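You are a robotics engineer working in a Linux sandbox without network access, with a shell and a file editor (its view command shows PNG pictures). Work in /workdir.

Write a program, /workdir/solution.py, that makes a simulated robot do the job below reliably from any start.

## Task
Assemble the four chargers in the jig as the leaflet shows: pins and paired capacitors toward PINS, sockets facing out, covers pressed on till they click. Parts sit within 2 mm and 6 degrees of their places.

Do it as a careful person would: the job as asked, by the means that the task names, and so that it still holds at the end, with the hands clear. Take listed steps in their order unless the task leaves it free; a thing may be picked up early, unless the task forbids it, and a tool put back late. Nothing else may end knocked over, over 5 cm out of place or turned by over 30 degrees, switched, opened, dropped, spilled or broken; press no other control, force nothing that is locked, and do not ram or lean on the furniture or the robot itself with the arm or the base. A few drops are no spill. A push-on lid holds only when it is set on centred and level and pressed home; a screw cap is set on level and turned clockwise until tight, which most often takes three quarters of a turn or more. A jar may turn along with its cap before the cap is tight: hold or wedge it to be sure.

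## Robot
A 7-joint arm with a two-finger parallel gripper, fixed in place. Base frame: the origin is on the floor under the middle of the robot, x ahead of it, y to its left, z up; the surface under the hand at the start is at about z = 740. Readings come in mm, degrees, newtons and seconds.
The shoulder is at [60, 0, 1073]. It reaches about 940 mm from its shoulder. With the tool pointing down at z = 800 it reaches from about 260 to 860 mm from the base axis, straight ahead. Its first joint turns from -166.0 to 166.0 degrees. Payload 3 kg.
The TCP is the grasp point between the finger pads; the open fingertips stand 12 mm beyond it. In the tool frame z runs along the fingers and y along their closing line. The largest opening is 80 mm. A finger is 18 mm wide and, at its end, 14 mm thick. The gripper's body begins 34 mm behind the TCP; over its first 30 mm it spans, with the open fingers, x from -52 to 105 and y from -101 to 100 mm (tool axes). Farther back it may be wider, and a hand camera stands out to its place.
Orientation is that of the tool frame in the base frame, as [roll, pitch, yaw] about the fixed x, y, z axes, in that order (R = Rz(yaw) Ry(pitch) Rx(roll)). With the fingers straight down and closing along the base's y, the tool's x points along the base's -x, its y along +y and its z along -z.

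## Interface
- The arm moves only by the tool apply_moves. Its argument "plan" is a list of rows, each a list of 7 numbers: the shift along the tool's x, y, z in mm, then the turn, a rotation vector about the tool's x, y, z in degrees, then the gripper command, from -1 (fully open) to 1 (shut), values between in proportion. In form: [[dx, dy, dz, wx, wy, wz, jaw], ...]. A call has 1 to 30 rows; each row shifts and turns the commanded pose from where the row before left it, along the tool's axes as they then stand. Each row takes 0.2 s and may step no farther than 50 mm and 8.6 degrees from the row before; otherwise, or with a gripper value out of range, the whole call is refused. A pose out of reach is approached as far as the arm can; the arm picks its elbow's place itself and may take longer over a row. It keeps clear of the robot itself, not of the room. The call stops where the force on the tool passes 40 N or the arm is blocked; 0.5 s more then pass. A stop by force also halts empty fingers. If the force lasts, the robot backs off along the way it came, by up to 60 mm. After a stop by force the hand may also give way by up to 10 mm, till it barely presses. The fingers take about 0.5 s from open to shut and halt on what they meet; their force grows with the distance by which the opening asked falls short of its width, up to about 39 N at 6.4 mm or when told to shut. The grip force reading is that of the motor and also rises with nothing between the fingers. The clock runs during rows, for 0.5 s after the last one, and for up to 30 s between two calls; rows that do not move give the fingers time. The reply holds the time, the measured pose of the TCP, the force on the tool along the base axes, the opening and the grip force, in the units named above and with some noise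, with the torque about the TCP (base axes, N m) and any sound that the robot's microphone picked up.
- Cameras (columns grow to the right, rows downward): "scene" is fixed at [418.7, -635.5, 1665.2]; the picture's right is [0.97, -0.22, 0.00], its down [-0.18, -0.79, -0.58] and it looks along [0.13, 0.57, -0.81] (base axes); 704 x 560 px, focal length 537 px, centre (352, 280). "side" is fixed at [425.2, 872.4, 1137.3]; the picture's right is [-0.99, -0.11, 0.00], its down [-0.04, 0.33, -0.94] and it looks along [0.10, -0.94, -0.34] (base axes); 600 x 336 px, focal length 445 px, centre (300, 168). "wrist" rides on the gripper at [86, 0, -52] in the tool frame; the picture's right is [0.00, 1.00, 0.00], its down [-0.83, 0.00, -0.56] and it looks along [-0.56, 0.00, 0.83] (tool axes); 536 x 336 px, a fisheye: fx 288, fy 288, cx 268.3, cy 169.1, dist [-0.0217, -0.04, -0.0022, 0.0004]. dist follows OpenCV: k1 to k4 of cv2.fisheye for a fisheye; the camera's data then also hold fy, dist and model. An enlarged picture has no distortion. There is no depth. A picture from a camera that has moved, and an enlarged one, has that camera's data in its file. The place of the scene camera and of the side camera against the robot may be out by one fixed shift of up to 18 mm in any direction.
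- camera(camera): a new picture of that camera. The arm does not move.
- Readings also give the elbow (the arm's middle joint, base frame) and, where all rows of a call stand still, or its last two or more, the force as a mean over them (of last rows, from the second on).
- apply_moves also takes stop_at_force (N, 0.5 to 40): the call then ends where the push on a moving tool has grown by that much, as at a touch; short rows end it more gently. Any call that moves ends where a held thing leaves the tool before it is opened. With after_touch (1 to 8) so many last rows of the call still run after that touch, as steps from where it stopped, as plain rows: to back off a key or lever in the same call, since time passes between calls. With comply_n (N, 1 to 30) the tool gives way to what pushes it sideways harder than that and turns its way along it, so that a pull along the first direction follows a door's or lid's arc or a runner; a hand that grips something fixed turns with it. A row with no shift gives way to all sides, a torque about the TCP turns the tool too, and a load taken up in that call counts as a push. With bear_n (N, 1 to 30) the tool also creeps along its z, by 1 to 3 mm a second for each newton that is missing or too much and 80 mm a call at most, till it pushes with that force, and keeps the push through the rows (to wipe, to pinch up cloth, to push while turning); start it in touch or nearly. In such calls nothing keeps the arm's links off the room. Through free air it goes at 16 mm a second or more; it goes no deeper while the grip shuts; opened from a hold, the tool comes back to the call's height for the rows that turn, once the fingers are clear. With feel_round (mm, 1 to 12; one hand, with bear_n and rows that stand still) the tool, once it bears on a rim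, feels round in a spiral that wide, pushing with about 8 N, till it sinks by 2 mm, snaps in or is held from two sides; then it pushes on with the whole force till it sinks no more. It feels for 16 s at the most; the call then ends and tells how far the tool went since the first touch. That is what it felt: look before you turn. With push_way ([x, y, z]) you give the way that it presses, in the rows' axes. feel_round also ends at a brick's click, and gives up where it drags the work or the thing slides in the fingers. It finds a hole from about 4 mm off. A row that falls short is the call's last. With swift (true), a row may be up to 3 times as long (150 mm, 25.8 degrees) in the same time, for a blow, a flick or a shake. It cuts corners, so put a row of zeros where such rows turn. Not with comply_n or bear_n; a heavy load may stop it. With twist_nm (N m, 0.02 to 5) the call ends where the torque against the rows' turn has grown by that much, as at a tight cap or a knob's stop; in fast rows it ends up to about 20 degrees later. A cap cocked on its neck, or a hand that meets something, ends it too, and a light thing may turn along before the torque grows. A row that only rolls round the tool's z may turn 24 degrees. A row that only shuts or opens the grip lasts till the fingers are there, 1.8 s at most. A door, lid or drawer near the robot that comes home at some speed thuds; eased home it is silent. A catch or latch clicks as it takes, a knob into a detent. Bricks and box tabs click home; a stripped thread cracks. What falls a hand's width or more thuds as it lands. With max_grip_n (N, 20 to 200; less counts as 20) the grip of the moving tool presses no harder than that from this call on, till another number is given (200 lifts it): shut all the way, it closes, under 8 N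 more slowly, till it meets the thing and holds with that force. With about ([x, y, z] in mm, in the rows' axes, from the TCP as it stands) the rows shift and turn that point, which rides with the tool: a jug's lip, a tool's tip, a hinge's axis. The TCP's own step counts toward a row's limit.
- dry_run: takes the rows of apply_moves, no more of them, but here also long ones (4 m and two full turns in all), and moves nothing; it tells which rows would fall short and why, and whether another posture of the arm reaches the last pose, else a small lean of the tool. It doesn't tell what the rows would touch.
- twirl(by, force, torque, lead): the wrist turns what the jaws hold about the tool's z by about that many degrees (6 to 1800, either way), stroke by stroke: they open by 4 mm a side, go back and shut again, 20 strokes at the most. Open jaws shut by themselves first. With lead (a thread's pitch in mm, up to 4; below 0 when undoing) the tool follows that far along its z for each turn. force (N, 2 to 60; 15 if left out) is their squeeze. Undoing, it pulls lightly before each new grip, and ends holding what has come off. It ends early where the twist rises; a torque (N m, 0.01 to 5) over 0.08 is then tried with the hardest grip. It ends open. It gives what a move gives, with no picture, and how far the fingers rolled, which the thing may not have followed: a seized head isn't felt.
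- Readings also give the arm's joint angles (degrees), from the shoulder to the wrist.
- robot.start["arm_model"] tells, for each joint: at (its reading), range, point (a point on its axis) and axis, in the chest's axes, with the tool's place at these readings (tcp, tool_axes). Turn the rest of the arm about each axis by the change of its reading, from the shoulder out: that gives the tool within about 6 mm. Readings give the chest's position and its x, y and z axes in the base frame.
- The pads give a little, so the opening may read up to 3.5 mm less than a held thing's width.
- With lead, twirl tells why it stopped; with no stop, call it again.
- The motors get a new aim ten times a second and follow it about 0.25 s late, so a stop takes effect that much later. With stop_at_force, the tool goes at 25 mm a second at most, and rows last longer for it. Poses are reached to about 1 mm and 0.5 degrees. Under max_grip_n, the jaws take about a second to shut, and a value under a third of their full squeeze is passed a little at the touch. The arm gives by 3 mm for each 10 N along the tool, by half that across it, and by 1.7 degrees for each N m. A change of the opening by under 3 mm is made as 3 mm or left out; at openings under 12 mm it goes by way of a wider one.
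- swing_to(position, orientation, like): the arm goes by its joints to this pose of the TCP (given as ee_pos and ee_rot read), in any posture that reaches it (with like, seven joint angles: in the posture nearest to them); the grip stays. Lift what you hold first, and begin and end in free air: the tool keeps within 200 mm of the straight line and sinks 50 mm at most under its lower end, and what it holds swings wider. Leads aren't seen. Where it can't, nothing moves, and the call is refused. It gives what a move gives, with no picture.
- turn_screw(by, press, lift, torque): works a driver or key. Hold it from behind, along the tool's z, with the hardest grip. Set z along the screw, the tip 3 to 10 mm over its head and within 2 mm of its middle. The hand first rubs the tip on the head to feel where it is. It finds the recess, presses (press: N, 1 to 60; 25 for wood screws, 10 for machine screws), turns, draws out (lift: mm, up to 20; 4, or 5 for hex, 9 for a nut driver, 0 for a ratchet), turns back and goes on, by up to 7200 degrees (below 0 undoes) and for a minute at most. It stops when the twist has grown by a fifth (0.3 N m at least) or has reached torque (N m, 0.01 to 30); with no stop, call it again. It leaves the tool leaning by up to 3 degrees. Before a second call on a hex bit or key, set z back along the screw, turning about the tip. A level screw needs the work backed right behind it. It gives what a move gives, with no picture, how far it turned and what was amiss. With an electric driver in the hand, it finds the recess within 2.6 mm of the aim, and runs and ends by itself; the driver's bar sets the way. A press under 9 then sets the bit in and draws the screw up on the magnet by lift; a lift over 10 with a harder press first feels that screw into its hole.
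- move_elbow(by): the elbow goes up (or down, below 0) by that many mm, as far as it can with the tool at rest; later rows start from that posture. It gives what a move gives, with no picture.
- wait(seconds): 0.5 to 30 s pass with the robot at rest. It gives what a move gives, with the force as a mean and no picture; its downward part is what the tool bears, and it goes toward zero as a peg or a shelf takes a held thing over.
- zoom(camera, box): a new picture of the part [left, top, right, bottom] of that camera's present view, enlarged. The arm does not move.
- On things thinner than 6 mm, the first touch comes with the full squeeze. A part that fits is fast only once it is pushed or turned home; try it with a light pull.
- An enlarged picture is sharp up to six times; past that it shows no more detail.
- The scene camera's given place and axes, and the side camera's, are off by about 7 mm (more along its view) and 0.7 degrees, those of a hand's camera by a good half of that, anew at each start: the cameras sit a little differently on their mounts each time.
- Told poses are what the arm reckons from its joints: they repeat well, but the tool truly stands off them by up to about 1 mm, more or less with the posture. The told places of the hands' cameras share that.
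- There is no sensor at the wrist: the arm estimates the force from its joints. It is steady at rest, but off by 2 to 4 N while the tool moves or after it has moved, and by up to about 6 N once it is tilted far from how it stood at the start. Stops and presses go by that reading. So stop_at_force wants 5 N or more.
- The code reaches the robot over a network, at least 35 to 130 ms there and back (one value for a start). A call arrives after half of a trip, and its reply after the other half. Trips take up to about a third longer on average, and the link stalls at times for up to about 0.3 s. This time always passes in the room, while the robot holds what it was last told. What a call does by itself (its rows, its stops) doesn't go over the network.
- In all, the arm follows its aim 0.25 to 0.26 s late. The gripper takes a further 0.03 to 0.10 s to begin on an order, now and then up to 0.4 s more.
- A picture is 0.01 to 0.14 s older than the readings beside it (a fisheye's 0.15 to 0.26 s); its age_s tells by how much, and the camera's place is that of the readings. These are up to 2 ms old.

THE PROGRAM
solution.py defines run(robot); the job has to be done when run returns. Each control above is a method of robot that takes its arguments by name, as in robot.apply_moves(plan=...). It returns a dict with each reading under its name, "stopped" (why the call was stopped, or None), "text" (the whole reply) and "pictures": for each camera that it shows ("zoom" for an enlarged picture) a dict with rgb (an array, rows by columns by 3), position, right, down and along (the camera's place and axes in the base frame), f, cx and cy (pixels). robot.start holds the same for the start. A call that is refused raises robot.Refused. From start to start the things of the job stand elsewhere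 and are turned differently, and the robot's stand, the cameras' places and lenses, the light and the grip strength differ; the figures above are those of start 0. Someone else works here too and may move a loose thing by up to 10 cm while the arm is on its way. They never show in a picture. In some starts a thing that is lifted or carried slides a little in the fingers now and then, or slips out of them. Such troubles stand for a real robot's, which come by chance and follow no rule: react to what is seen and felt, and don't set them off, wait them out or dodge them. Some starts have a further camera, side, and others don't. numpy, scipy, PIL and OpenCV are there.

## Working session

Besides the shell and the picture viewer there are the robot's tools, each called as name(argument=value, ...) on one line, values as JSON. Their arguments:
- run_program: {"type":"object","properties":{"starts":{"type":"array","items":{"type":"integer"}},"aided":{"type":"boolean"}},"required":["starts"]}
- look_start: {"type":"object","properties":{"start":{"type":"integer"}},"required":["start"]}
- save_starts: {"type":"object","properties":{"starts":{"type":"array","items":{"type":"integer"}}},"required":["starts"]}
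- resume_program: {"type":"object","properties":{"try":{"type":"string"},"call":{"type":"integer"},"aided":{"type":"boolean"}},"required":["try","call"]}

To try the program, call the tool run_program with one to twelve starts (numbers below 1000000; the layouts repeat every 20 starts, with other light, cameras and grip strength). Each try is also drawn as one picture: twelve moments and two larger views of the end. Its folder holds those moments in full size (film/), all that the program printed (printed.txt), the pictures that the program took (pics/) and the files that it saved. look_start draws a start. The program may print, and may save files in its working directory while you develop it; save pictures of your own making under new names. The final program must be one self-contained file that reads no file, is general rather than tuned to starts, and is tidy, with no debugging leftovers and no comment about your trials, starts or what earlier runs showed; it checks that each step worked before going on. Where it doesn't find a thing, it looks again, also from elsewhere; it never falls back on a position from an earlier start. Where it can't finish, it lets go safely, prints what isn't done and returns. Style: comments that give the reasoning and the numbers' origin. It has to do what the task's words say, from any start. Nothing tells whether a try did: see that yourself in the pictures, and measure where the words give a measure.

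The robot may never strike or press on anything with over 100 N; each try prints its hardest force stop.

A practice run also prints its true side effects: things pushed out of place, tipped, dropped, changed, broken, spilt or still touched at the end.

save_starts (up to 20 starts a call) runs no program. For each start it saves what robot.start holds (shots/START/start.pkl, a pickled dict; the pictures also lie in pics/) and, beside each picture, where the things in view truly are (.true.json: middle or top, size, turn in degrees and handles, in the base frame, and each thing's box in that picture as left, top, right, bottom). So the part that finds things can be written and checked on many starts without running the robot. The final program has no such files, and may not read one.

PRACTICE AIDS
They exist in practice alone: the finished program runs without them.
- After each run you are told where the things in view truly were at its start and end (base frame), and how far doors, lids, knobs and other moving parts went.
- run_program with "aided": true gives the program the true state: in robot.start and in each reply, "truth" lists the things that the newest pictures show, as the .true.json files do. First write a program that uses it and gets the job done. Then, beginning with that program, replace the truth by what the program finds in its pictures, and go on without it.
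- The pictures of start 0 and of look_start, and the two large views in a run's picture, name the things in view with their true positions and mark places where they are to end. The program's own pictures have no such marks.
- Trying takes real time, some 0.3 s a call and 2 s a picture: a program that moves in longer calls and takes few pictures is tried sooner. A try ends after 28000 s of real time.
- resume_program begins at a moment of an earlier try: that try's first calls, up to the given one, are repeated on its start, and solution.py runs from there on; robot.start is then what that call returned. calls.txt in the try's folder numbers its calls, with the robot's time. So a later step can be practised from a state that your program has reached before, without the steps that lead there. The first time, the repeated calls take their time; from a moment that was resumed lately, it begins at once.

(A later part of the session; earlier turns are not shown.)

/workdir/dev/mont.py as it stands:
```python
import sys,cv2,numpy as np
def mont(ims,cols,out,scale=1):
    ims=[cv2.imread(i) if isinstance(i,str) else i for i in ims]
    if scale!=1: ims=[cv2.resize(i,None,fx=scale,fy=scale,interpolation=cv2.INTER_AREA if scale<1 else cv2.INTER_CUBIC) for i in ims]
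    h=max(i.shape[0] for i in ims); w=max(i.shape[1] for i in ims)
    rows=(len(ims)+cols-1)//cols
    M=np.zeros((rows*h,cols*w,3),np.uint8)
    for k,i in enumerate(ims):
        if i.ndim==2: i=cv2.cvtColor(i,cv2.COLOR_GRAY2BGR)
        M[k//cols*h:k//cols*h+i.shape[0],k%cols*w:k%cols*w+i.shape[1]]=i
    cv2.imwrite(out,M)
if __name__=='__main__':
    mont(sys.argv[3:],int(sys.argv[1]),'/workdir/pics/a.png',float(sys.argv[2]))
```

View /workdir/pics/a.png

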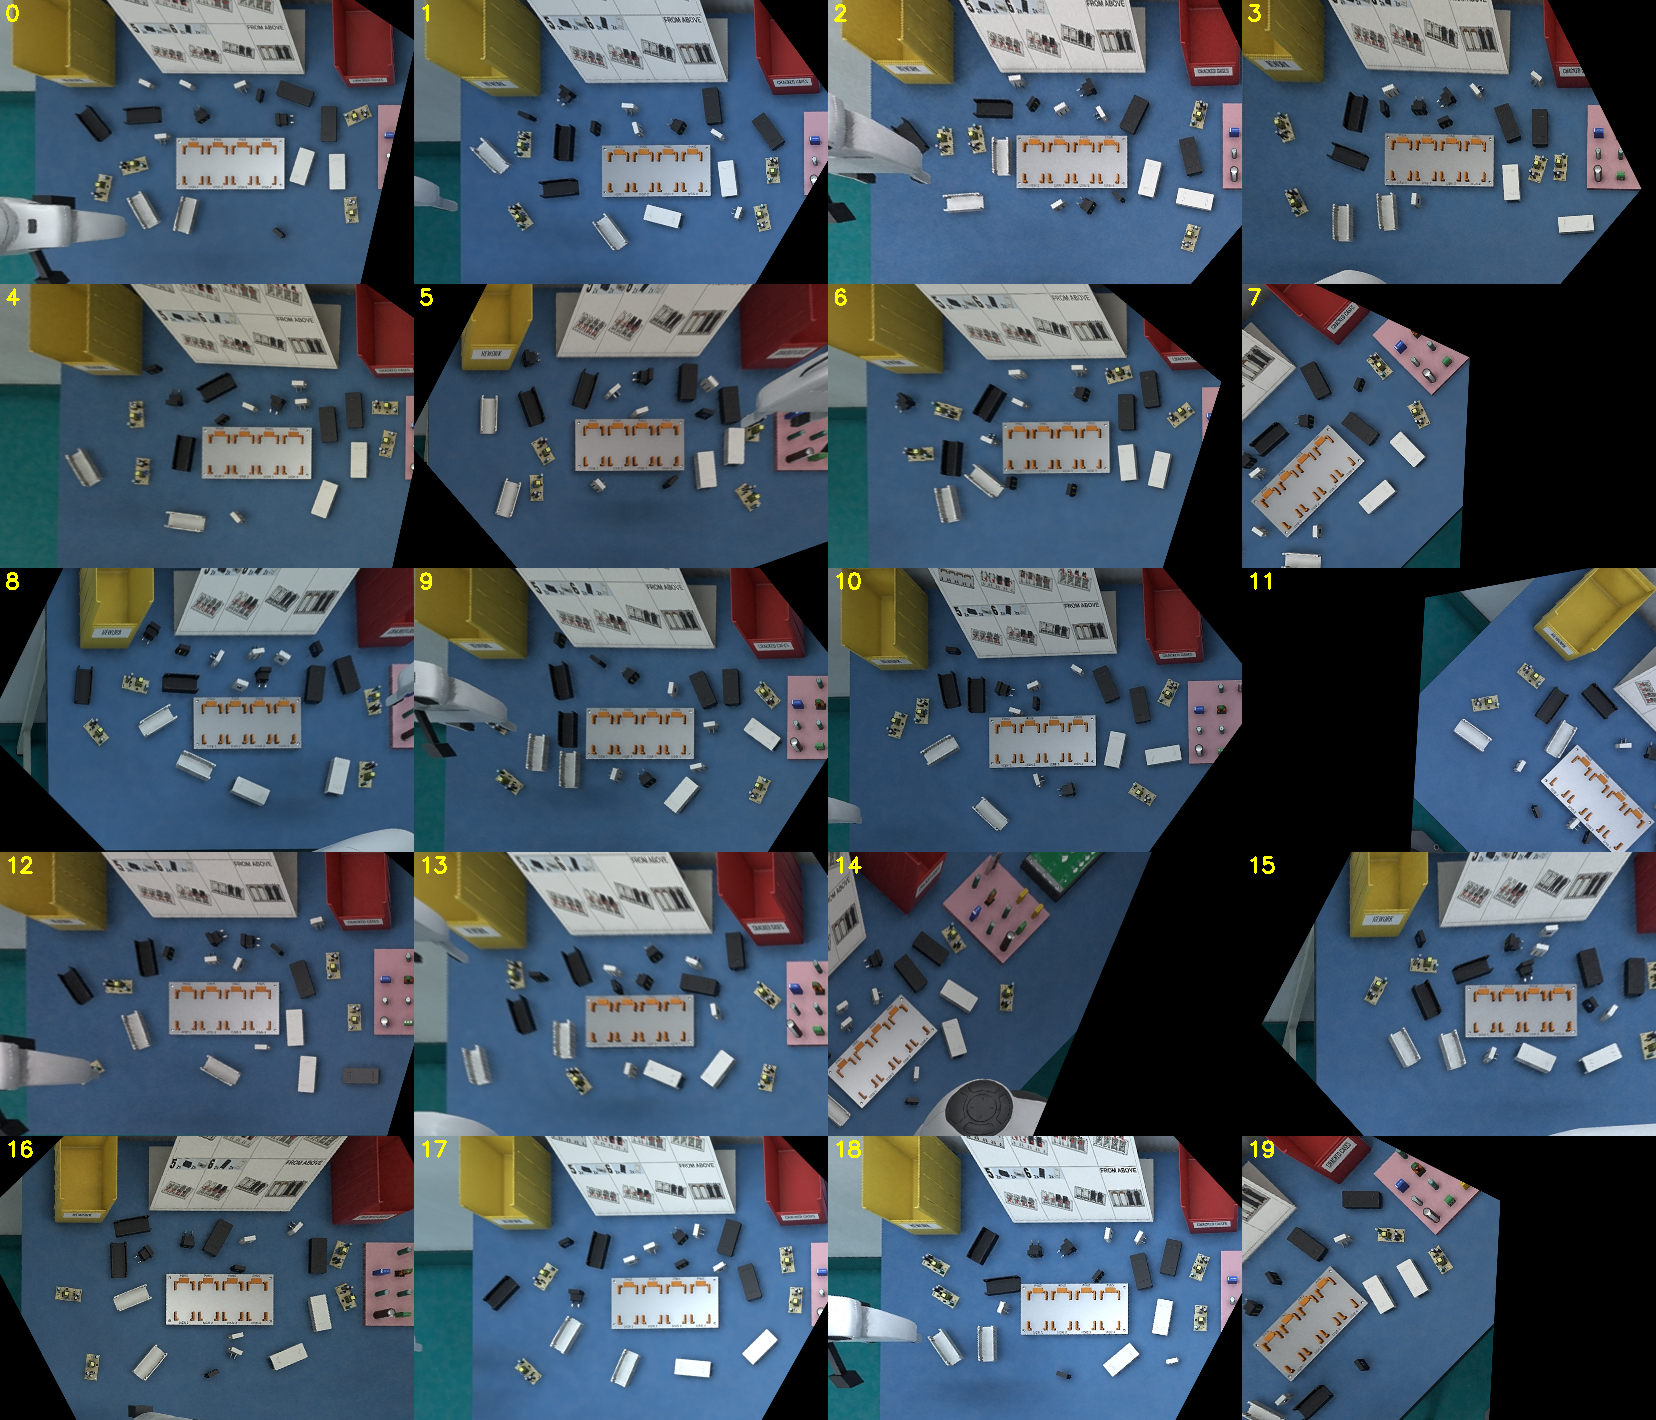

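```bash
cd /workdir; cat > dev/lib.py <<'E'
import numpy as np, cv2, math, time, pickle, os
from scipy.spatial.transform import Rotation as Rot
def R_of(rpy): return Rot.from_euler('xyz',rpy,degrees=True).as_matrix()
def down(yaw, lean=0.0):
    R=Rot.from_euler('z',yaw,degrees=True).as_matrix()@np.diag([-1.,1,-1])
    return R@Rot.from_euler('y',lean,degrees=True).as_matrix()
class Arm:
    def __init__(s,robot):
        s.r=robot; s.last=robot.start; s.p=np.array(robot.start['ee_pos'],float); s.R=R_of(robot.start['ee_rot']); s.jaw=-1; s.verbose=False
    def sync(s):
        s.p=np.array(s.last['ee_pos'],float); s.R=R_of(s.last['ee_rot'])
    def err(s):
        return np.array(s.last['ee_pos'])-s.p, Rot.from_matrix(R_of(s.last['ee_rot'])@s.R.T).as_rotvec(degrees=True)
    def rows(s,p,R,step=40,turn=8,jaw=None):
        jaw=s.jaw if jaw is None else jaw
        rv=Rot.from_matrix(s.R.T@R).as_rotvec(degrees=True)
        n=max(1,int(np.ceil(max(np.linalg.norm(p-s.p)/step,np.linalg.norm(rv)/turn))))
        out=[]; d=(p-s.p)/n; Rc=s.R
        for i in range(n):
            out.append([*(Rc.T@d),*(rv/n),jaw]); Rc=Rc@Rot.from_rotvec(rv/n,degrees=True).as_matrix()
        s.p=np.array(p,float); s.R=R; s.jaw=jaw
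        return [[float(x) for x in r] for r in out]
    def go(s,p,R=None,step=40,turn=8,jaw=None,**kw):
        rows=s.rows(np.array(p,float),s.R if R is None else R,step,turn,jaw)
        for i in range(0,len(rows),30):
            s.last=s.r.apply_moves(plan=rows[i:i+30],**kw)
            if s.last['stopped']: break
        e,w=s.err()
        if s.verbose or s.last['stopped']: print('go',np.round(p,1),'err',e.round(2),w.round(2),'F',s.last['force'],'w',s.last['width'],s.last['stopped'])
        if s.last['stopped'] or np.linalg.norm(e)>4 or np.linalg.norm(w)>2:
            print('resync',e.round(1),w.round(1),s.last['text'] if not s.last['stopped'] else ''); s.sync()
        return s.last
    def wait(s,t=0.5):
        s.last=s.r.wait(seconds=t); return s.last
def project(c,P):
    P=np.atleast_2d(np.asarray(P,float)); d=P-np.asarray(c['position'])
    x,y,z=d@np.asarray(c['right']),d@np.asarray(c['down']),d@np.asarray(c['along'])
    if c.get('model')=='fisheye':
        r=np.hypot(x,y)+1e-9; t=np.arctan2(r,z); k=c['dist']
        td=t*(1+k[0]*t**2+k[1]*t**4+k[2]*t**6+k[3]*t**8)
        return np.c_[c['cx']+c['f']*td*x/r,c['cy']+c['fy']*td*y/r]
    return np.c_[c['cx']+c['f']*x/z,c['cy']+c['f']*y/z]
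def wristcam(a,start):
    c=dict(start['pictures']['wrist']); R0=R_of(start['ee_rot']); p0=np.array(start['ee_pos'])
    R=R_of(a.last['ee_rot']); p=np.array(a.last['ee_pos']); M=R@R0.T
    c['position']=p+M@(np.array(c['position'])-p0)
    for k in('right','down','along'): c[k]=M@np.array(c[k])
    return c
SHOTS=[]
def zoom_at(a,P,half,tag=''):
    c=wristcam(a,a.r.start); u,v=project(c,P)[0]
    d=np.linalg.norm(np.array(P)-c['position']); h=half/d*c['f']
    r=a.r.zoom(camera='wrist',box=[int(np.clip(u-h,0,530)),int(np.clip(v-h,0,330)),int(np.clip(u+h,6,536)),int(np.clip(v+h,6,336))])
    keep(a,r,tag); return r
def keep(a,r,tag):
    SHOTS.append(dict(tag=tag,pic=list(r['pictures'].values())[0],pos=a.last['ee_pos'],rot=a.last['ee_rot'],width=a.last['width'],q=a.last['joint angles'],truth=r.get('truth'),keys=list(r)))
    pickle.dump(SHOTS,open('shots.pkl','wb'))
CAM=np.array([86,0,-52.]); ALONG=np.array([-0.562,0,0.827])
def view(a,P,heading,dist,half,lean=0,tag=''):
    R=down(heading,lean); p=np.array(P,float)-R@(CAM+ALONG*dist)
    if a.p[2]<820: a.go([a.p[0],a.p[1],820])
    a.go([p[0],p[1],max(p[2],820)],R)
    if p[2]<820: a.go(p,R)
    a.wait()
    return zoom_at(a,P,half,tag)
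E
cat > solution.py <<'E'
import sys,os
sys.path.insert(0,'/workdir/dev')
from lib import *
def run(robot):
    t0=time.time()
    a=Arm(robot); a.verbose=True
    a.go([600,0,850],down(0))
    for k in range(3): a.wait(); print(a.err())
    for d in ([.3,0,0],[.3,0,0],[.3,0,0],[-1,0,0],[0,.3,0],[0,.3,0],[0,-1,0],[0,0,-.5],[0,0,-20],[0,0,20]):
        a.go(a.p+d); a.wait(); print('   ',a.err())
    a.verbose=False
    print('t',time.time()-t0)
    J=[612,-70,750]
    for h,l in ((0,30),(0,0),(0,-15),(60,0),(120,0),(180,0),(90,20),(-90,0),(-45,0)):
        view(a,J,h,200,95,l,'jig'); print(a.err())
    for P in ([560,40,750],[665,40,750]):
        for h,l in ((0,30),(0,0),(90,0),(180,0),(-90,0)):
            view(a,P,h,150,40,l,'guide')
    view(a,[612,-70,750],0,330,190,30,'jigall')
    for h in (0,90,180,-90): view(a,[453,61,747],h-14,170,62,0,'shell')
    for h in (0,90,180,-90): view(a,[617,-285,747],h-14,170,62,0,'cover')
    view(a,[617,-285,747],0,170,62,30,'cover')
    view(a,[617,-285,747],-20,200,62,-35,'cover')
    view(a,[617,-285,747],-100,200,62,-35,'cover')
    print('t',time.time()-t0)
    a.go([600,0,900],down(0))
    for cam in ('scene','side'):
        u,v=project(robot.start['pictures'][cam],a.p+[0,0,30])[0]
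        keep(a,robot.zoom(camera=cam,box=[int(u-70),int(v-55),int(u+70),int(v+55)]),'hand')
    a.go([600,0,900],down(90))
    for cam in ('scene','side'):
        u,v=project(robot.start['pictures'][cam],a.p+[0,0,30])[0]
        keep(a,robot.zoom(camera=cam,box=[int(u-70),int(v-55),int(u+70),int(v+55)]),'hand')
    print('t',time.time()-t0)
E
```

```text
(no output)
```

run_program(starts=[0], aided=true)

```text
start 0: the program ran to its end; ended at 139 s after 126 calls; force stops 0; side effects: none; picture: runs/006_start0/film.png
truly, at the start (base frame, mm): white lower shell middle [453.0, 61.0, 747.0], turned -104.0 degrees; charger board middle [600.0, 221.0, 749.0], turned 16.0 degrees; flat pin block middle [676.0, 129.0, 749.0], turned 96.0 degrees; white socket block middle [840.0, 176.0, 749.0], turned -115.0 degrees; white lower shell middle [467.0, 188.0, 747.0], turned -60.0 degrees; charger board middle [469.0, -426.0, 749.0], turned -84.0 degrees; flat pin block middle [829.0, -106.0, 749.0], turned 112.0 degrees; white socket block middle [837.0, 57.0, 749.0], turned 65.0 degrees; black lower shell middle [724.0, 338.0, 747.0], turned -51.0 degrees; charger board middle [534.0, 313.0, 749.0], turned 79.0 degrees; round pin block middle [755.0, 22.0, 749.0], turned -56.0 degrees; black socket block middle [807.0, -158.0, 749.0], turned 168.0 degrees; black lower shell middle [749.0, 193.0, 747.0], turned 4.0 degrees; charger board middle [751.0, -445.0, 749.0], turned -157.0 degrees; round pin block middle [737.0, -231.0, 749.0], turned -176.0 degrees; black socket block middle [400.0, -214.0, 749.0], turned -131.0 degrees
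truly, at the end (base frame, mm): white lower shell middle [453.0, 61.0, 747.0], turned -104.0 degrees; charger board middle [600.0, 221.0, 749.0], turned 16.0 degrees; flat pin block middle [676.0, 129.0, 749.0], turned 96.0 degrees; white socket block middle [840.0, 176.0, 749.0], turned -115.0 degrees; white lower shell middle [467.0, 188.0, 747.0], turned -60.0 degrees; charger board middle [469.0, -426.0, 749.0], turned -84.0 degrees; flat pin block middle [829.0, -106.0, 749.0], turned 112.0 degrees; white socket block middle [837.0, 57.0, 749.0], turned 65.0 degrees; black lower shell middle [724.0, 338.0, 747.0], turned -51.0 degrees; charger board middle [534.0, 313.0, 749.0], turned 79.0 degrees; round pin block middle [755.0, 22.0, 749.0], turned -56.0 degrees; black socket block middle [807.0, -158.0, 749.0], turned 168.0 degrees; black lower shell middle [749.0, 193.0, 747.0], turned 4.0 degrees; charger board middle [751.0, -445.0, 749.0], turned -157.0 degrees; round pin block middle [737.0, -231.0, 749.0], turned -176.0 degrees; black socket block middle [400.0, -214.0, 749.0], turned -131.0 degrees
]
chest axes: [[1.0, 0.0, 0.0], [0.0, 1.0, 0.0], [0.0, 0.0, 1.0]]
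resync [-31.3   5.    6.2] [ -35.5  -13.7 -133.6] time: 128.6
ee_pos: [621.7, -280.0, 834.7]
ee_rot: [-179.9, -0.3, 42.6]
force: [-0.4, -0.2, -0.4]
wrist_torque: [-0.03, 0.04, 0.03]
width: 79.9
finger_force: 0.1
joint angles: [-89.1, 84.1, 82.3, 103.7, -85.8, 81.0, -208.7]
elbow: [146.9, -314.2, 1095.0]
out of reach, approached as far as the arm can: row 1 (row 1: joint 7 at its end (1 is at the shoulder); short by 2.0 mm and 8.0 degrees)
joints allow a turn about the tool's z of: [330.0, 0.0]
chest position: [-0.1, -0.1, 1073.0]
chest axes: [[1.0, 0.0, 0.0], [0.0, 1.0, 0.0], [0.0, 0.0, 1.0]]
resync [ 85.7 -24.3  10.5] [  40.9    8.2 -112.7] time: 130.7
ee_pos: [621.3, -279.7, 835.2]
ee_rot: [179.9, 0.0, 43.0]
force: [-0.8, 0.3, 0.1]
wrist_torque: [-0.05, 0.0, -0.01]
width: 79.9
finger_force: 0.1
joint angles: [-89.5, 87.2, 84.5, 103.9, -88.7, 83.9, -208.8]
elbow: [145.0, -315.0, 1080.1]
out of reach, approached as far as the arm can: row 1 (row 1: joint 7 at its end (1 is at the shoulder); short by 5.0 mm and 7.0 degrees)
joints allow a turn about the tool's z of: [330.0, 0.0]
chest position: [-0.1, -0.1, 1073.0]
chest axes: [[1.0, 0.0, 0.0], [0.0, 1.0, 0.0], [0.0, 0.0, 1.0]]
resync [-10.6 -79.7   9.9] [ 30.8 -17.2 -35.7] time: 132.7
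ee_pos: [621.4, -279.3, 834.6]
ee_rot: [179.6, 0.3, 43.0]
force: [-0.9, 0.8, 0.4]
wrist_torque: [0.0, 0.0, -0.09]
width: 79.9
finger_force: 0.1
joint angles: [-89.5, 89.5, 85.9, 104.0, -91.1, 86.0, -208.5]
elbow: [144.8, -315.0, 1070.0]
out of reach, approached as far as the arm can: row 1 (row 1: joint 7 at its end (1 is at the shoulder); short by 11.0 mm and 7.0 degrees)
joints allow a turn about the tool's z of: [320.0, 0.0]
chest position: [-0.2, -0.1, 1073.0]
chest axes: [[1.0, 0.0, 0.0001], [0.0, 1.0, 0.0], [-0.0001, 0.0, 1.0]]
t 85.78812551498413
resync [  21.4 -279.4  -65.6] [  -0.3   -0.7 -136.9] time: 134.7
ee_pos: [621.4, -279.4, 834.4]
ee_rot: [179.6, 0.4, 43.1]
force: [-0.9, 0.6, 0.2]
wrist_torque: [0.0, -0.01, -0.1]
width: 79.9
finger_force: 0.0
joint angles: [-89.5, 89.5, 85.9, 104.0, -91.1, 86.1, -208.5]
elbow: [144.8, -315.0, 1070.0]
out of reach, approached as far as the arm can: row 1 (row 1: joint 7 at its end (1 is at the shoulder); short by 16.0 mm and 8.0 degrees)
joints allow a turn about the tool's z of: [320.0, 0.0]
chest position: [-0.1, -0.1, 1073.0]
chest axes: [[1.0, 0.0, 0.0], [0.0, 1.0, 0.0], [0.0, 0.0, 1.0]]
t 90.52175259590149
```

```bash
cd /workdir; grep -E "^(go|\(arr|    \(|t |resync|joint angles|out of)" runs/006_start0/printed.txt | cut -c1-170 | head -60
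```

```text
go [600   0 850] err [0.5 0.4 0. ] [-0.   0.3  0.3] F [-0.6, -0.7, 1.1] w 79.9 None
(array([ 0.7,  0.2, -0.3]), array([ 1.74532925e-04,  9.99998985e-02, -1.99999949e-01]))
(array([ 0.7,  0.2, -0.3]), array([ 1.74532925e-04,  9.99998985e-02, -1.99999949e-01]))
(array([ 0.7,  0.3, -0.3]), array([ 1.74532925e-04,  9.99998985e-02, -1.99999949e-01]))
go [600.3   0.  850. ] err [ 0.4  0.3 -0.3] [ 0.   0.1 -0.2] F [-0.1, -0.3, 0.4] w 79.9 None
    (array([ 0.4,  0.3, -0.3]), array([ 1.74532925e-04,  9.99998985e-02, -1.99999949e-01]))
go [600.6   0.  850. ] err [ 0.1  0.3 -0.3] [ 0.   0.1 -0.2] F [-0.1, -0.2, 0.3] w 79.9 None
    (array([ 0.1,  0.2, -0.3]), array([ 1.74532925e-04,  9.99998985e-02, -1.99999949e-01]))
go [600.9   0.  850. ] err [ 0.7 -0.3 -0.4] [ 0.   0.1 -0.2] F [-0.1, -0.6, 0.2] w 79.9 None
    (array([ 0.7, -0.3, -0.3]), array([ 1.74532925e-04,  9.99998985e-02, -1.99999949e-01]))
go [599.9   0.  850. ] err [ 0.9  0.  -0.2] [ 0.   0.1 -0.2] F [0.2, -0.7, -0.2] w 79.9 None
    (array([ 0.8,  0. , -0.3]), array([ 1.74532925e-04,  9.99998985e-02, -1.99999949e-01]))
go [5.999e+02 3.000e-01 8.500e+02] err [ 0.9 -0.3 -0.3] [ 0.   0.1 -0.2] F [0.1, -0.8, -0.2] w 79.9 None
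    (array([ 0.9, -0.3, -0.3]), array([ 1.74532925e-04,  9.99998985e-02, -1.99999949e-01]))
go [5.999e+02 6.000e-01 8.500e+02] err [ 0.9 -0.6 -0.3] [ 0.   0.1 -0.2] F [0.1, -0.7, -0.2] w 79.9 None
    (array([ 0.8, -0.6, -0.3]), array([ 1.74532925e-04,  9.99998985e-02, -1.99999949e-01]))
go [ 5.999e+02 -4.000e-01  8.500e+02] err [ 0.8  0.4 -0.3] [ 0.   0.1 -0.2] F [0.2, -0.6, -0.1] w 79.9 None
    (array([ 0.8,  0.4, -0.3]), array([ 1.74532925e-04,  9.99998985e-02, -1.99999949e-01]))
go [ 5.999e+02 -4.000e-01  8.495e+02] err [0.9 0.4 0.2] [ 0.   0.1 -0.2] F [0.1, -0.7, -0.2] w 79.9 None
    (array([0.9, 0.4, 0.2]), array([ 1.74532925e-04,  9.99998985e-02, -1.99999949e-01]))
go [ 5.999e+02 -4.000e-01  8.295e+02] err [ 0.8 -0.7  0.1] [ 0.   0.1 -0.2] F [0.0, -0.8, 0.1] w 79.9 None
    (array([ 0.3, -0.3,  0.3]), array([ 1.74532925e-04,  9.99998985e-02, -1.99999949e-01]))
go [ 5.999e+02 -4.000e-01  8.495e+02] err [ 0.5  0.  -0.4] [ 0.   0.1 -0.2] F [-0.5, 1.2, -0.2] w 79.9 None
    (array([ 0.7,  0. , -0.3]), array([ 1.74532925e-04,  9.99998985e-02, -1.99999949e-01]))
t 11.585257291793823
(array([ 0.16307066, -0.1       , -0.30728079]), array([ 0.08655889,  0.09999997, -0.05007556]))
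(array([ 0.2,  0. , -0.1]), array([2.00000000e-01, 1.22464680e-17, 7.01670217e-15]))
(array([0.35052153, 0.1       , 0.19683409]), array([-9.65924719e-02, -1.68585838e-04,  1.74118048e-01]))
(array([ 0.3       , -0.13692934,  0.3       ]), array([3.50835465e-15, 6.07664850e-15, 2.69205380e-14]))
(array([ 0.6       , -0.23692934,  0.        ]), array([ 0.26019973,  0.14931948, -0.29999931]))
(array([0.9, 0.1, 0. ]), array([ 8.72664626e-05,  9.99999746e-02, -9.99999746e-02]))
(array([ 0.8       , -0.17719906,  0.30952502]), array([-1.64007273e-04,  1.87938444e-01,  3.15958817e-02]))
(array([ 0.3, -0.5,  0.5]), array([-1.32181779e-18, -1.00000000e-01, -2.22638844e-14]))
(array([0.56761902, 0.03238098, 0.6       ]), array([-0.00049365, -0.14142075, -0.39991253]))
resync [ 1.  -0.3  0.4] [ 0.1 -0.  -8.2] time: 75.7
joint angles: [-75.0, 77.4, 80.0, 129.7, -86.5, 74.3, -208.8]
out of reach, approached as far as the arm can: row 12 (row 12: joint 7 at its end (1 is at the shoulder); short by 0.0 mm and 7.0 degrees)
resync [-141.5   -1.9    2.4] [-25.6 -22.2 -95.6] time: 77.8
joint angles: [-75.0, 77.3, 80.0, 129.6, -86.3, 74.3, -208.8]
out of reach, approached as far as the arm can: row 1 (row 1: joint 7 at its end (1 is at the shoulder); short by 11.0 mm and 8.0 degrees)
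resync [-141.5   -1.9   10.9] [-25.6 -22.2 -95.6] time: 78.6
joint angles: [-75.0, 77.3, 80.0, 129.6, -86.3, 74.3, -208.8]
out of reach, approached as far as the arm can: row 1 (row 1: joint 7 at its end (1 is at the shoulder); short by 11.0 mm and 8.0 degrees)
resync [-105.7   -1.9    0.4] [ -0.1   0.1 -98.1] time: 80.7
joint angles: [-75.0, 77.3, 80.0, 129.6, -86.3, 74.3, -208.8]
out of reach, approached as far as the arm can: row 1 (row 1: joint 7 at its end (1 is at the shoulder); short by 8.0 mm and 8.0 degrees)
resync [-1.5  0.3  0.7] [  0.1  -0.  -15.3] time: 95.2
joint angles: [-62.6, 88.1, 83.6, 108.7, -90.2, 83.2, -208.6]
out of reach, approached as far as the arm can: row 11 (row 11: joint 7 at its end (1 is at the shoulder); short by 1.0 mm and 8.0 degrees)
resync [  28.   108.6 -168.2] [ -27.4  -20.9 -102.7] time: 97.3
joint angles: [-62.4, 88.1, 83.6, 108.5, -90.2, 83.2, -208.6]
out of reach, approached as far as the arm can: row 1 (row 1: joint 7 at its end (1 is at the shoulder); short by 14.0 mm and 8.0 degrees)
resync [220.6 -24.7 -12.8] [  0.1   0.1 -91.4] time: 99.3
joint angles: [-62.4, 88.1, 83.6, 108.5, -90.2, 83.2, -208.6]
out of reach, approached as far as the arm can: row 1 (row 1: joint 7 at its end (1 is at the shoulder); short by 19.0 mm and 8.0 degrees)
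resync [-135.5  314.2    0.6] [ -0.1  -0.5 -80.4] time: 116.5
joint angles: [-88.5, 76.9, 83.6, 146.3, -88.3, 75.7, -208.8]
out of reach, approached as far as the arm can: row 2 (row 2: joint 7 at its end (1 is at the shoulder); short by 22.0 mm and 6.0 degrees)
resync [-142.5  325.9    0.5] [   0.4   -0.5 -170.4] time: 118.5
joint angles: [-88.5, 76.8, 83.6, 146.3, -88.3, 75.7, -208.7]
```

```bash
cd /workdir; python3 - <<'E'
s=open('dev/lib.py').read()
s=s.replace("""    if a.p[2]<820: a.go([a.p[0],a.p[1],820])
""","""    if a.p[2]<820: a.go([a.p[0],a.p[1],820])
    h0=getattr(a,'h',0)
    if abs(heading-h0)>150: a.go(a.p,down((heading+h0)/2))
    a.h=heading
""").replace("s.last['text'] if not s.last['stopped'] else ''","[l for l in s.last['text'].split('\\n') if 'reach' in l]")
open('dev/lib.py','w').write(s)
E
cat > solution.py <<'E'
import sys,os
sys.path.insert(0,'/workdir/dev')
from lib import *
def run(robot):
    a=Arm(robot)
    a.go([600,0,850],down(0))
    J=[612,-70,750]
    for h,l in ((0,30),(0,0),(0,-15),(60,0),(120,0),(180,0),(90,20),(-90,0),(-45,0)):
        view(a,J,h,200,95,l,'jig')
    for P in ([560,40,750],[665,40,750]):
        for h,l in ((0,30),(0,0),(90,0),(180,0),(-90,0)):
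            view(a,P,h,150,40,l,'guide')
    view(a,[612,-70,750],0,330,190,30,'jigall')
    for h in (0,90,180,-90): view(a,[453,61,747],h-14,170,62,0,'shell')
    for h in (0,90,180,-90): view(a,[617,-285,747],h-14,170,62,0,'cover')
    view(a,[617,-285,747],0,170,62,30,'cover')
    view(a,[617,-285,747],-20,200,62,-35,'cover')
    view(a,[617,-285,747],-100,200,62,-35,'cover')
    for h in (0,90,180,-90): view(a,[600,221,749],h+16,150,48,0,'board')
    view(a,[600,221,749],16,150,48,32,'board')
    for h in (0,90,180,-90): view(a,[676,129,749],h+6,150,30,0,'flat')
    for h in (0,90,180,-60): view(a,[737,-231,749],h-10,150,36,0,'round')
    for h in (-90,0,90,180): view(a,[400,-214,749],h-41,150,30,0,'socket')
    a.go([600,0,900],down(90))
    for h in (90,0):
      a.go([600,0,900],down(h))
      for cam in ('scene','side'):
        u,v=project(robot.start['pictures'][cam],a.p+[0,0,30])[0]
        keep(a,robot.zoom(camera=cam,box=[int(u-70),int(v-55),int(u+70),int(v+55)]),'hand')
E
```

```text
(no output)
```

run_program(starts=[0], aided=true)

```text
start 0: the program ran to its end; ended at 243 s after 166 calls; force stops 0; side effects: none; picture: runs/007_start0/film.png
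truly, at the start (base frame, mm): white lower shell middle [453.0, 61.0, 747.0], turned -104.0 degrees; charger board middle [600.0, 221.0, 749.0], turned 16.0 degrees; flat pin block middle [676.0, 129.0, 749.0], turned 96.0 degrees; white socket block middle [840.0, 176.0, 749.0], turned -115.0 degrees; white lower shell middle [467.0, 188.0, 747.0], turned -60.0 degrees; charger board middle [469.0, -426.0, 749.0], turned -84.0 degrees; flat pin block middle [829.0, -106.0, 749.0], turned 112.0 degrees; white socket block middle [837.0, 57.0, 749.0], turned 65.0 degrees; black lower shell middle [724.0, 338.0, 747.0], turned -51.0 degrees; charger board middle [534.0, 313.0, 749.0], turned 79.0 degrees; round pin block middle [755.0, 22.0, 749.0], turned -56.0 degrees; black socket block middle [807.0, -158.0, 749.0], turned 168.0 degrees; black lower shell middle [749.0, 193.0, 747.0], turned 4.0 degrees; charger board middle [751.0, -445.0, 749.0], turned -157.0 degrees; round pin block middle [737.0, -231.0, 749.0], turned -176.0 degrees; black socket block middle [400.0, -214.0, 749.0], turned -131.0 degrees
truly, at the end (base frame, mm): white lower shell middle [453.0, 61.0, 747.0], turned -104.0 degrees; charger board middle [600.0, 221.0, 749.0], turned 16.0 degrees; flat pin block middle [676.0, 129.0, 749.0], turned 96.0 degrees; white socket block middle [840.0, 176.0, 749.0], turned -115.0 degrees; white lower shell middle [467.0, 188.0, 747.0], turned -60.0 degrees; charger board middle [469.0, -426.0, 749.0], turned -84.0 degrees; flat pin block middle [829.0, -106.0, 749.0], turned 112.0 degrees; white socket block middle [837.0, 57.0, 749.0], turned 65.0 degrees; black lower shell middle [724.0, 338.0, 747.0], turned -51.0 degrees; charger board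 middle [534.0, 313.0, 749.0], turned 79.0 degrees; round pin block middle [755.0, 22.0, 749.0], turned -56.0 degrees; black socket block middle [807.0, -158.0, 749.0], turned 168.0 degrees; black lower shell middle [749.0, 193.0, 747.0], turned 4.0 degrees; charger board middle [751.0, -445.0, 749.0], turned -157.0 degrees; round pin block middle [737.0, -231.0, 749.0], turned -176.0 degrees; black socket block middle [400.0, -214.0, 749.0], turned -131.0 degrees
```

```bash
cd /workdir; python3 - <<'E'
import sys,glob,cv2,pickle; sys.path.insert(0,'dev')
from mont import mont
S=pickle.load(open('runs/007_start0/shots.pkl','rb'))
print([(i,s['tag']) for i,s in enumerate(S)])
print([ (i,t) for i,s in enumerate(S) for t in s['truth'] if 'cover' in t['name'] or 'jig' in t['name']][:3])
ims=[S[i]['pic']['rgb'][::-1,::-1,::-1] for i in (9,11,14,16,19,28,29,30)]
mont(ims,4,'pics/a.png',0.85)
mont([s['pic']['rgb'][...,::-1] for s in S if s['tag']=='hand'],2,'pics/b.png',0.8)
E
```

```text
[(0, 'jig'), (1, 'jig'), (2, 'jig'), (3, 'jig'), (4, 'jig'), (5, 'jig'), (6, 'jig'), (7, 'jig'), (8, 'jig'), (9, 'guide'), (10, 'guide'), (11, 'guide'), (12, 'guide'), (13, 'guide'), (14, 'guide'), (15, 'guide'), (16, 'guide'), (17, 'guide'), (18, 'guide'), (19, 'jigall'), (20, 'shell'), (21, 'shell'), (22, 'shell'), (23, 'shell'), (24, 'cover'), (25, 'cover'), (26, 'cover'), (27, 'cover'), (28, 'cover'), (29, 'cover'), (30, 'cover'), (31, 'board'), (32, 'board'), (33, 'board'), (34, 'board'), (35, 'board'), (36, 'flat'), (37, 'flat'), (38, 'flat'), (39, 'flat'), (40, 'round'), (41, 'round'), (42, 'round'), (43, 'round'), (44, 'socket'), (45, 'socket'), (46, 'socket'), (47, 'socket'), (48, 'hand'), (49, 'hand'), (50, 'hand'), (51, 'hand')]
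[]
```

View /workdir/pics/a.png

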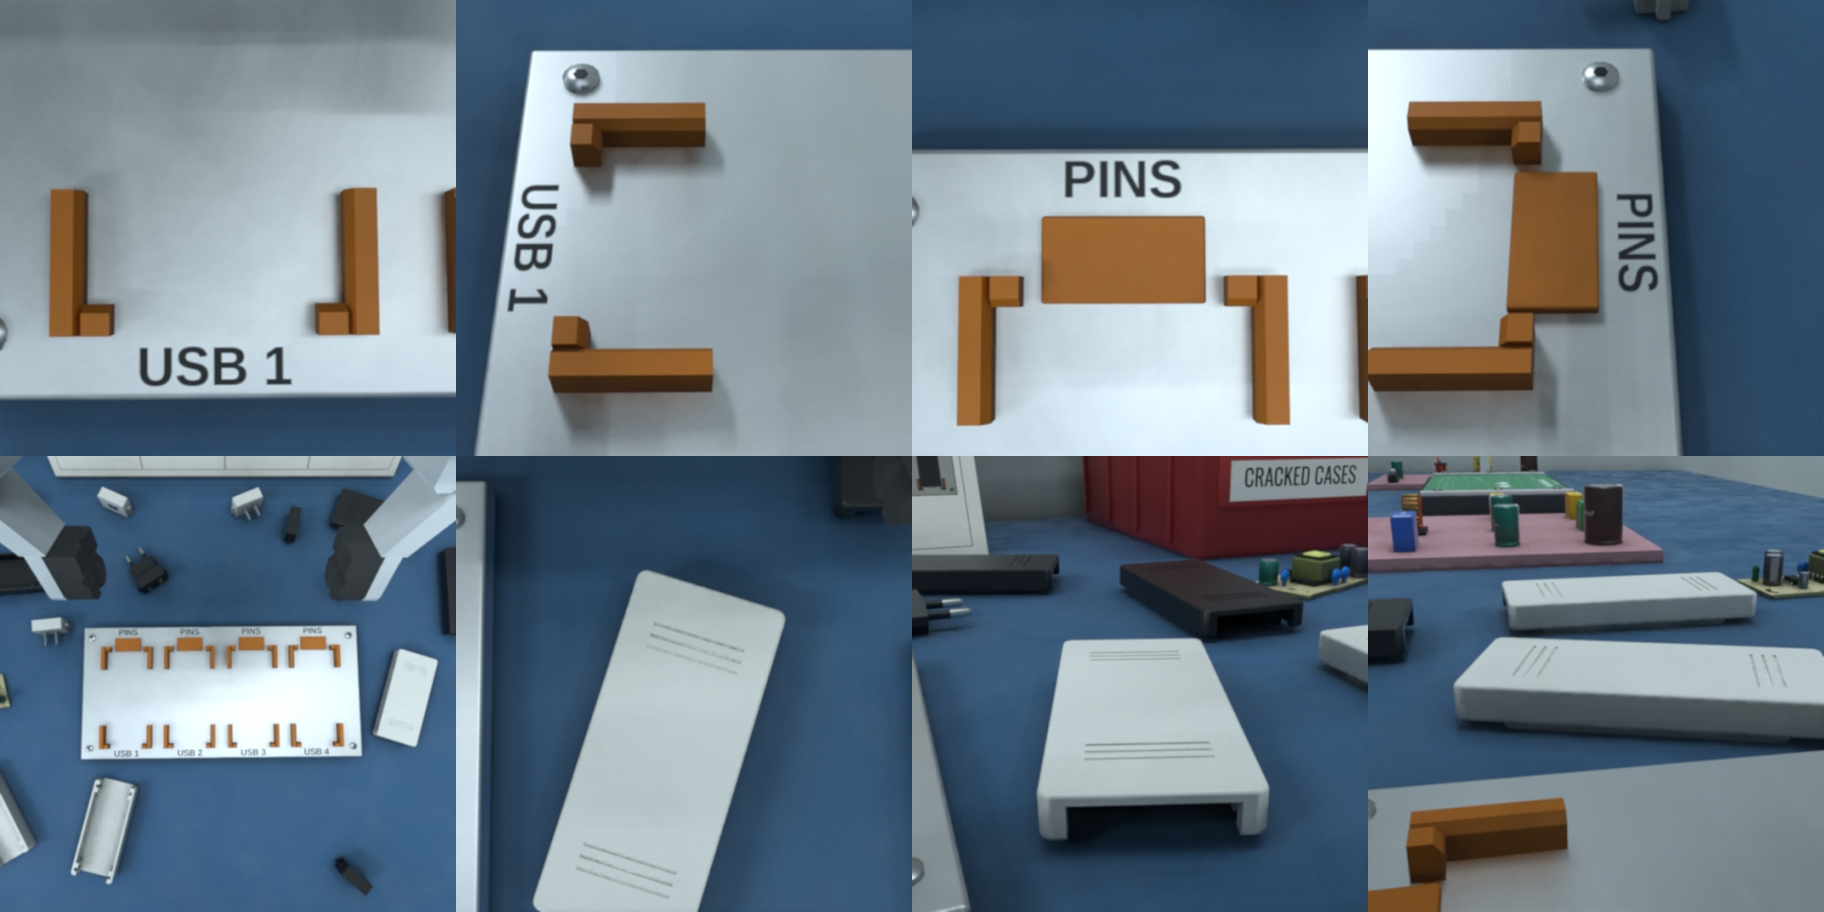

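View /workdir/pics/b.png

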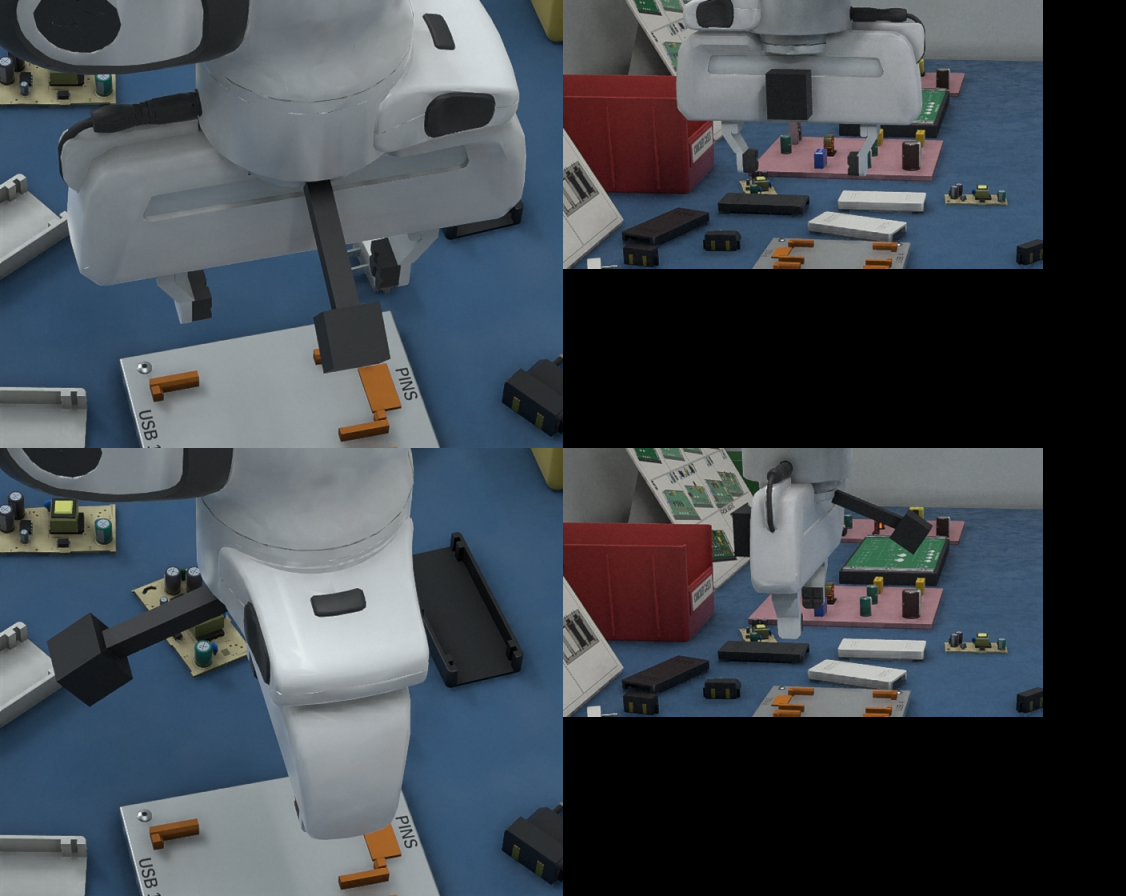

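```bash
cd /workdir; cat > dev/meas.py <<'E'
import numpy as np, cv2, pickle, sys
from scipy.spatial import ConvexHull
from scipy.spatial.transform import Rotation as Rot
from scipy.optimize import least_squares
from scipy import ndimage
sys.path.insert(0,'/workdir/dev')
from mont import mont
from lib import R_of
def rz(a): a=np.radians(a); return np.array([[np.cos(a),-np.sin(a),0],[np.sin(a),np.cos(a),0],[0,0,1]])
def cam(s,mount):
    p=s['pic']; A=np.c_[p['right'],p['down'],p['along']]; u,_,v=np.linalg.svd(A); A=u@v
    return np.array(p['position'])+A@mount[:3], A@Rot.from_rotvec(mount[3:],degrees=True).as_matrix()
def proj(s,mount,P):
    c,A=cam(s,mount); d=(P-c)@A; p=s['pic']
    return np.stack([p['cx']+p['f']*d[...,0]/d[...,2],p['cy']+p['f']*d[...,1]/d[...,2]],-1)
def rect(s,mount,pose,z,xr,yr,res=0.1):
    """picture on plane z of frame pose=(x,y,z,yaw): up=+x, left=+y"""
    X,Y=np.meshgrid(np.arange(xr[1],xr[0],-res),np.arange(yr[1],yr[0],-res),indexing='ij')
    P=np.stack([X,Y,X*0+z],-1)@rz(pose[3]).T+pose[:3]
    uv=proj(s,mount,P).astype(np.float32)-0.5
    return cv2.remap(np.ascontiguousarray(s['pic']['rgb'][...,::-1]),uv[...,0],uv[...,1],cv2.INTER_CUBIC)
def grid(im,xr,yr,res,step):
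    im=im.copy()
    for x in np.arange(np.ceil(xr[0]/step)*step,xr[1],step):
        r=int(round((xr[1]-x)/res)); im[r:r+1,::4]=(0,255,255); cv2.putText(im,'%g'%x,(0,r-2),0,.4,(0,255,255),1)
    for y in np.arange(np.ceil(yr[0]/step)*step,yr[1],step):
        c=int(round((yr[1]-y)/res)); im[::4,c:c+1]=(0,255,255); cv2.putText(im,'%g'%y,(c+2,12),0,.4,(0,255,255),1)
    return im
E
python3 - <<'E'
import sys; sys.path.insert(0,'/workdir/dev')
from meas import *
S=pickle.load(open('runs/007_start0/shots.pkl','rb'))
# first mount estimate from matched features on the plate (z near 748)
sift=cv2.SIFT_create(contrastThreshold=0.02); m0=np.zeros(6); F={}
for i in range(19):
    ctr=np.array([612,-70 if i<9 else 40,748,0.]); xr=(-90,90); yr=(-170,170) if i<9 else (-70,70); res=0.25
    im=rect(S[i],m0,ctr,0,xr,yr,res); hsv=cv2.cvtColor(im,cv2.COLOR_BGR2HSV)
    bad=cv2.dilate(((hsv[...,1]>110)&(hsv[...,0]<30)|(im.sum(2)==0)).astype(np.uint8),np.ones((17,17)))
    k,d=sift.detectAndCompute(cv2.cvtColor(im,cv2.COLOR_BGR2GRAY),(1-bad)*255)
    P=np.array([[ctr[0]+xr[1]-p.pt[1]*res,ctr[1]+yr[1]-p.pt[0]*res,748] for p in k]); sz=np.array([p.size for p in k])
    ok=(abs(abs(P[:,0]-612)-69)<6)&(abs(P[:,1]+70)<130)&(sz<20)
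    F[i]=(P[ok],d[ok],proj(S[i],m0,P[ok]))
M=[]
for i in F:
  for j in F:
    if j<=i or len(F[i][0])<3 or len(F[j][0])<3: continue
    D=np.linalg.norm(F[i][1][:,None]-F[j][1][None],axis=2)+1e4*(np.linalg.norm(F[i][0][:,None]-F[j][0][None],axis=2)>14)
    o=np.sort(D,1); b=D.argmin(1)
    for a in np.where((o[:,0]<170)&(o[:,0]<0.7*o[:,1]))[0]: M.append((i,j,*F[i][2][a],*F[j][2][b[a]]))
M=np.array(M); print(len(M))
def back(i,uv,m,z):
    c,A=cam(S[i],m); p=S[i]['pic']; d=np.c_[(uv[:,0]-p['cx'])/p['f'],(uv[:,1]-p['cy'])/p['f'],np.ones(len(uv))]@A.T
    return (c+d*((z-c[2])/d[:,2])[:,None])[:,:2]
def res(x):
    a=np.zeros((len(M),2)); b=a.copy()
    for i in F:
        k=M[:,0]==i; a[k]=back(i,M[k,2:4],x[:6],x[6]); k=M[:,1]==i; b[k]=back(i,M[k,4:6],x[:6],x[6])
    return (a-b).ravel()
r=least_squares(res,np.r_[np.zeros(6),748],loss='soft_l1',f_scale=0.3); print(r.x.round(2),np.median(abs(r.fun)))
m=r.x[:6]; np.save('dev/m0.npy',r.x)
pose=np.array([612,-70,r.x[6],0.])
ims=[grid(rect(S[19],m,pose,0,(-90,90),(-170,170),0.25),(-90,90),(-170,170),0.25,20)]
mont(ims,1,'pics/a.png')
E
```

```text
415
[-2.4000e+00  1.5700e+00  6.0000e-02 -2.0000e-02 -3.8000e-01  1.6000e-01
  7.4968e+02] 0.16047788969541443
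```

View /workdir/pics/a.png

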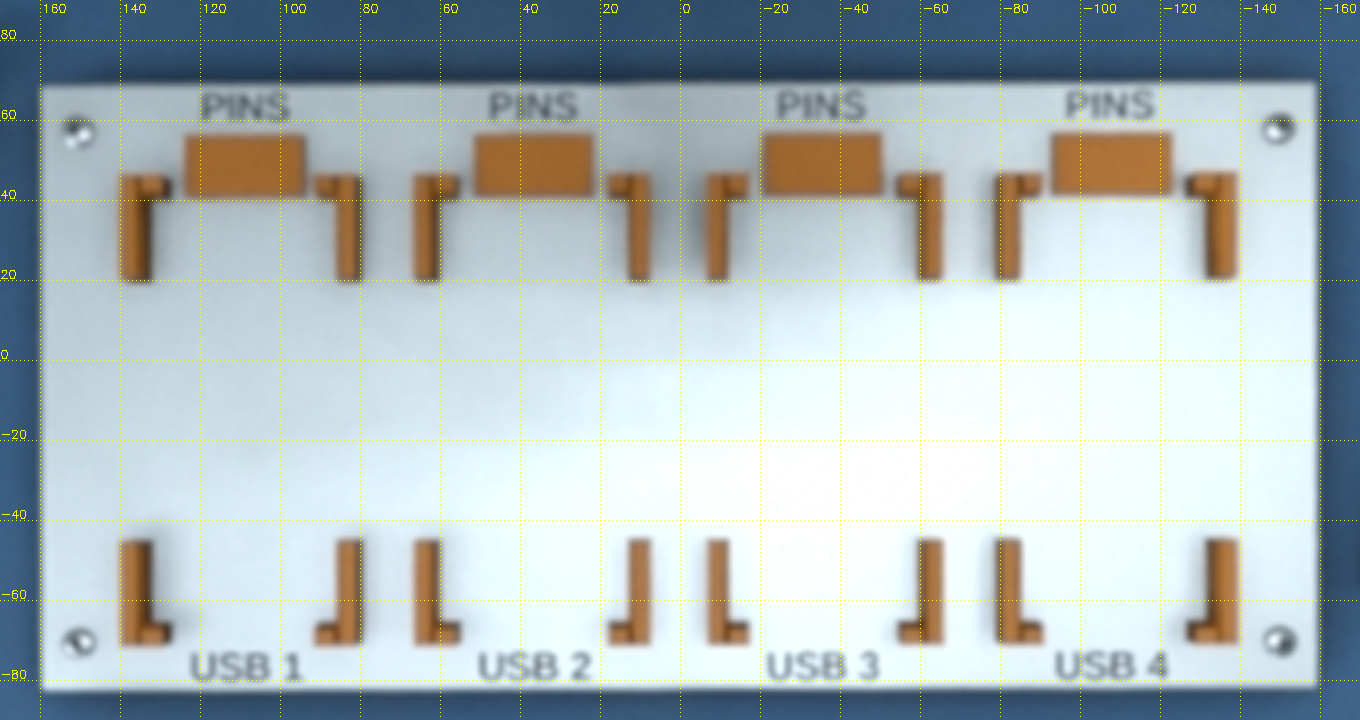

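```bash
cd /workdir; python3 - <<'E'
import sys; sys.path.insert(0,'/workdir/dev')
from meas import *
import json,glob
S=pickle.load(open('runs/007_start0/shots.pkl','rb'))
def load(run,n):
    p=json.load(open(f'runs/{run}/pics/{n:03d}_zoom.json')); p['rgb']=cv2.imread(f'runs/{run}/pics/{n:03d}_zoom.png')[...,::-1]; return dict(pic=p)
m=np.load('dev/m0.npy')[:6]
sh=np.array([453,61,740,-14.])
ims=[]
xr,yr=(32,56),(-26,26)
ims.append(grid(rect(load('005_start0',23),m,sh,14,xr,yr,.06),xr,yr,.06,5))
ims.append(grid(rect(load('005_start0',5),m,sh,14,xr,yr,.06),xr,yr,.06,5))
fl=np.array([676,129,740,186.]); xr,yr=(-16,8),(-26,26)
ims.append(grid(rect(load('005_start0',51),m,fl,19,xr,yr,.06),xr,yr,.06,5))
ims.append(grid(rect(S[38],m,fl,19,xr,yr,.06),xr,yr,.06,5))
mont(ims,2,'pics/a.png')
bd=np.array([600,221,740,106.]); xr,yr=(-42,42),(-24,24)
mont([grid(rect(S[35],m,bd,z,xr,yr,.1),xr,yr,.1,5) for z in (3,18)]+[grid(rect(S[32],m,bd,z,xr,yr,.1),xr,yr,.1,5) for z in (3,18)],4,'pics/b.png')
E
```

```text
(no output)
```

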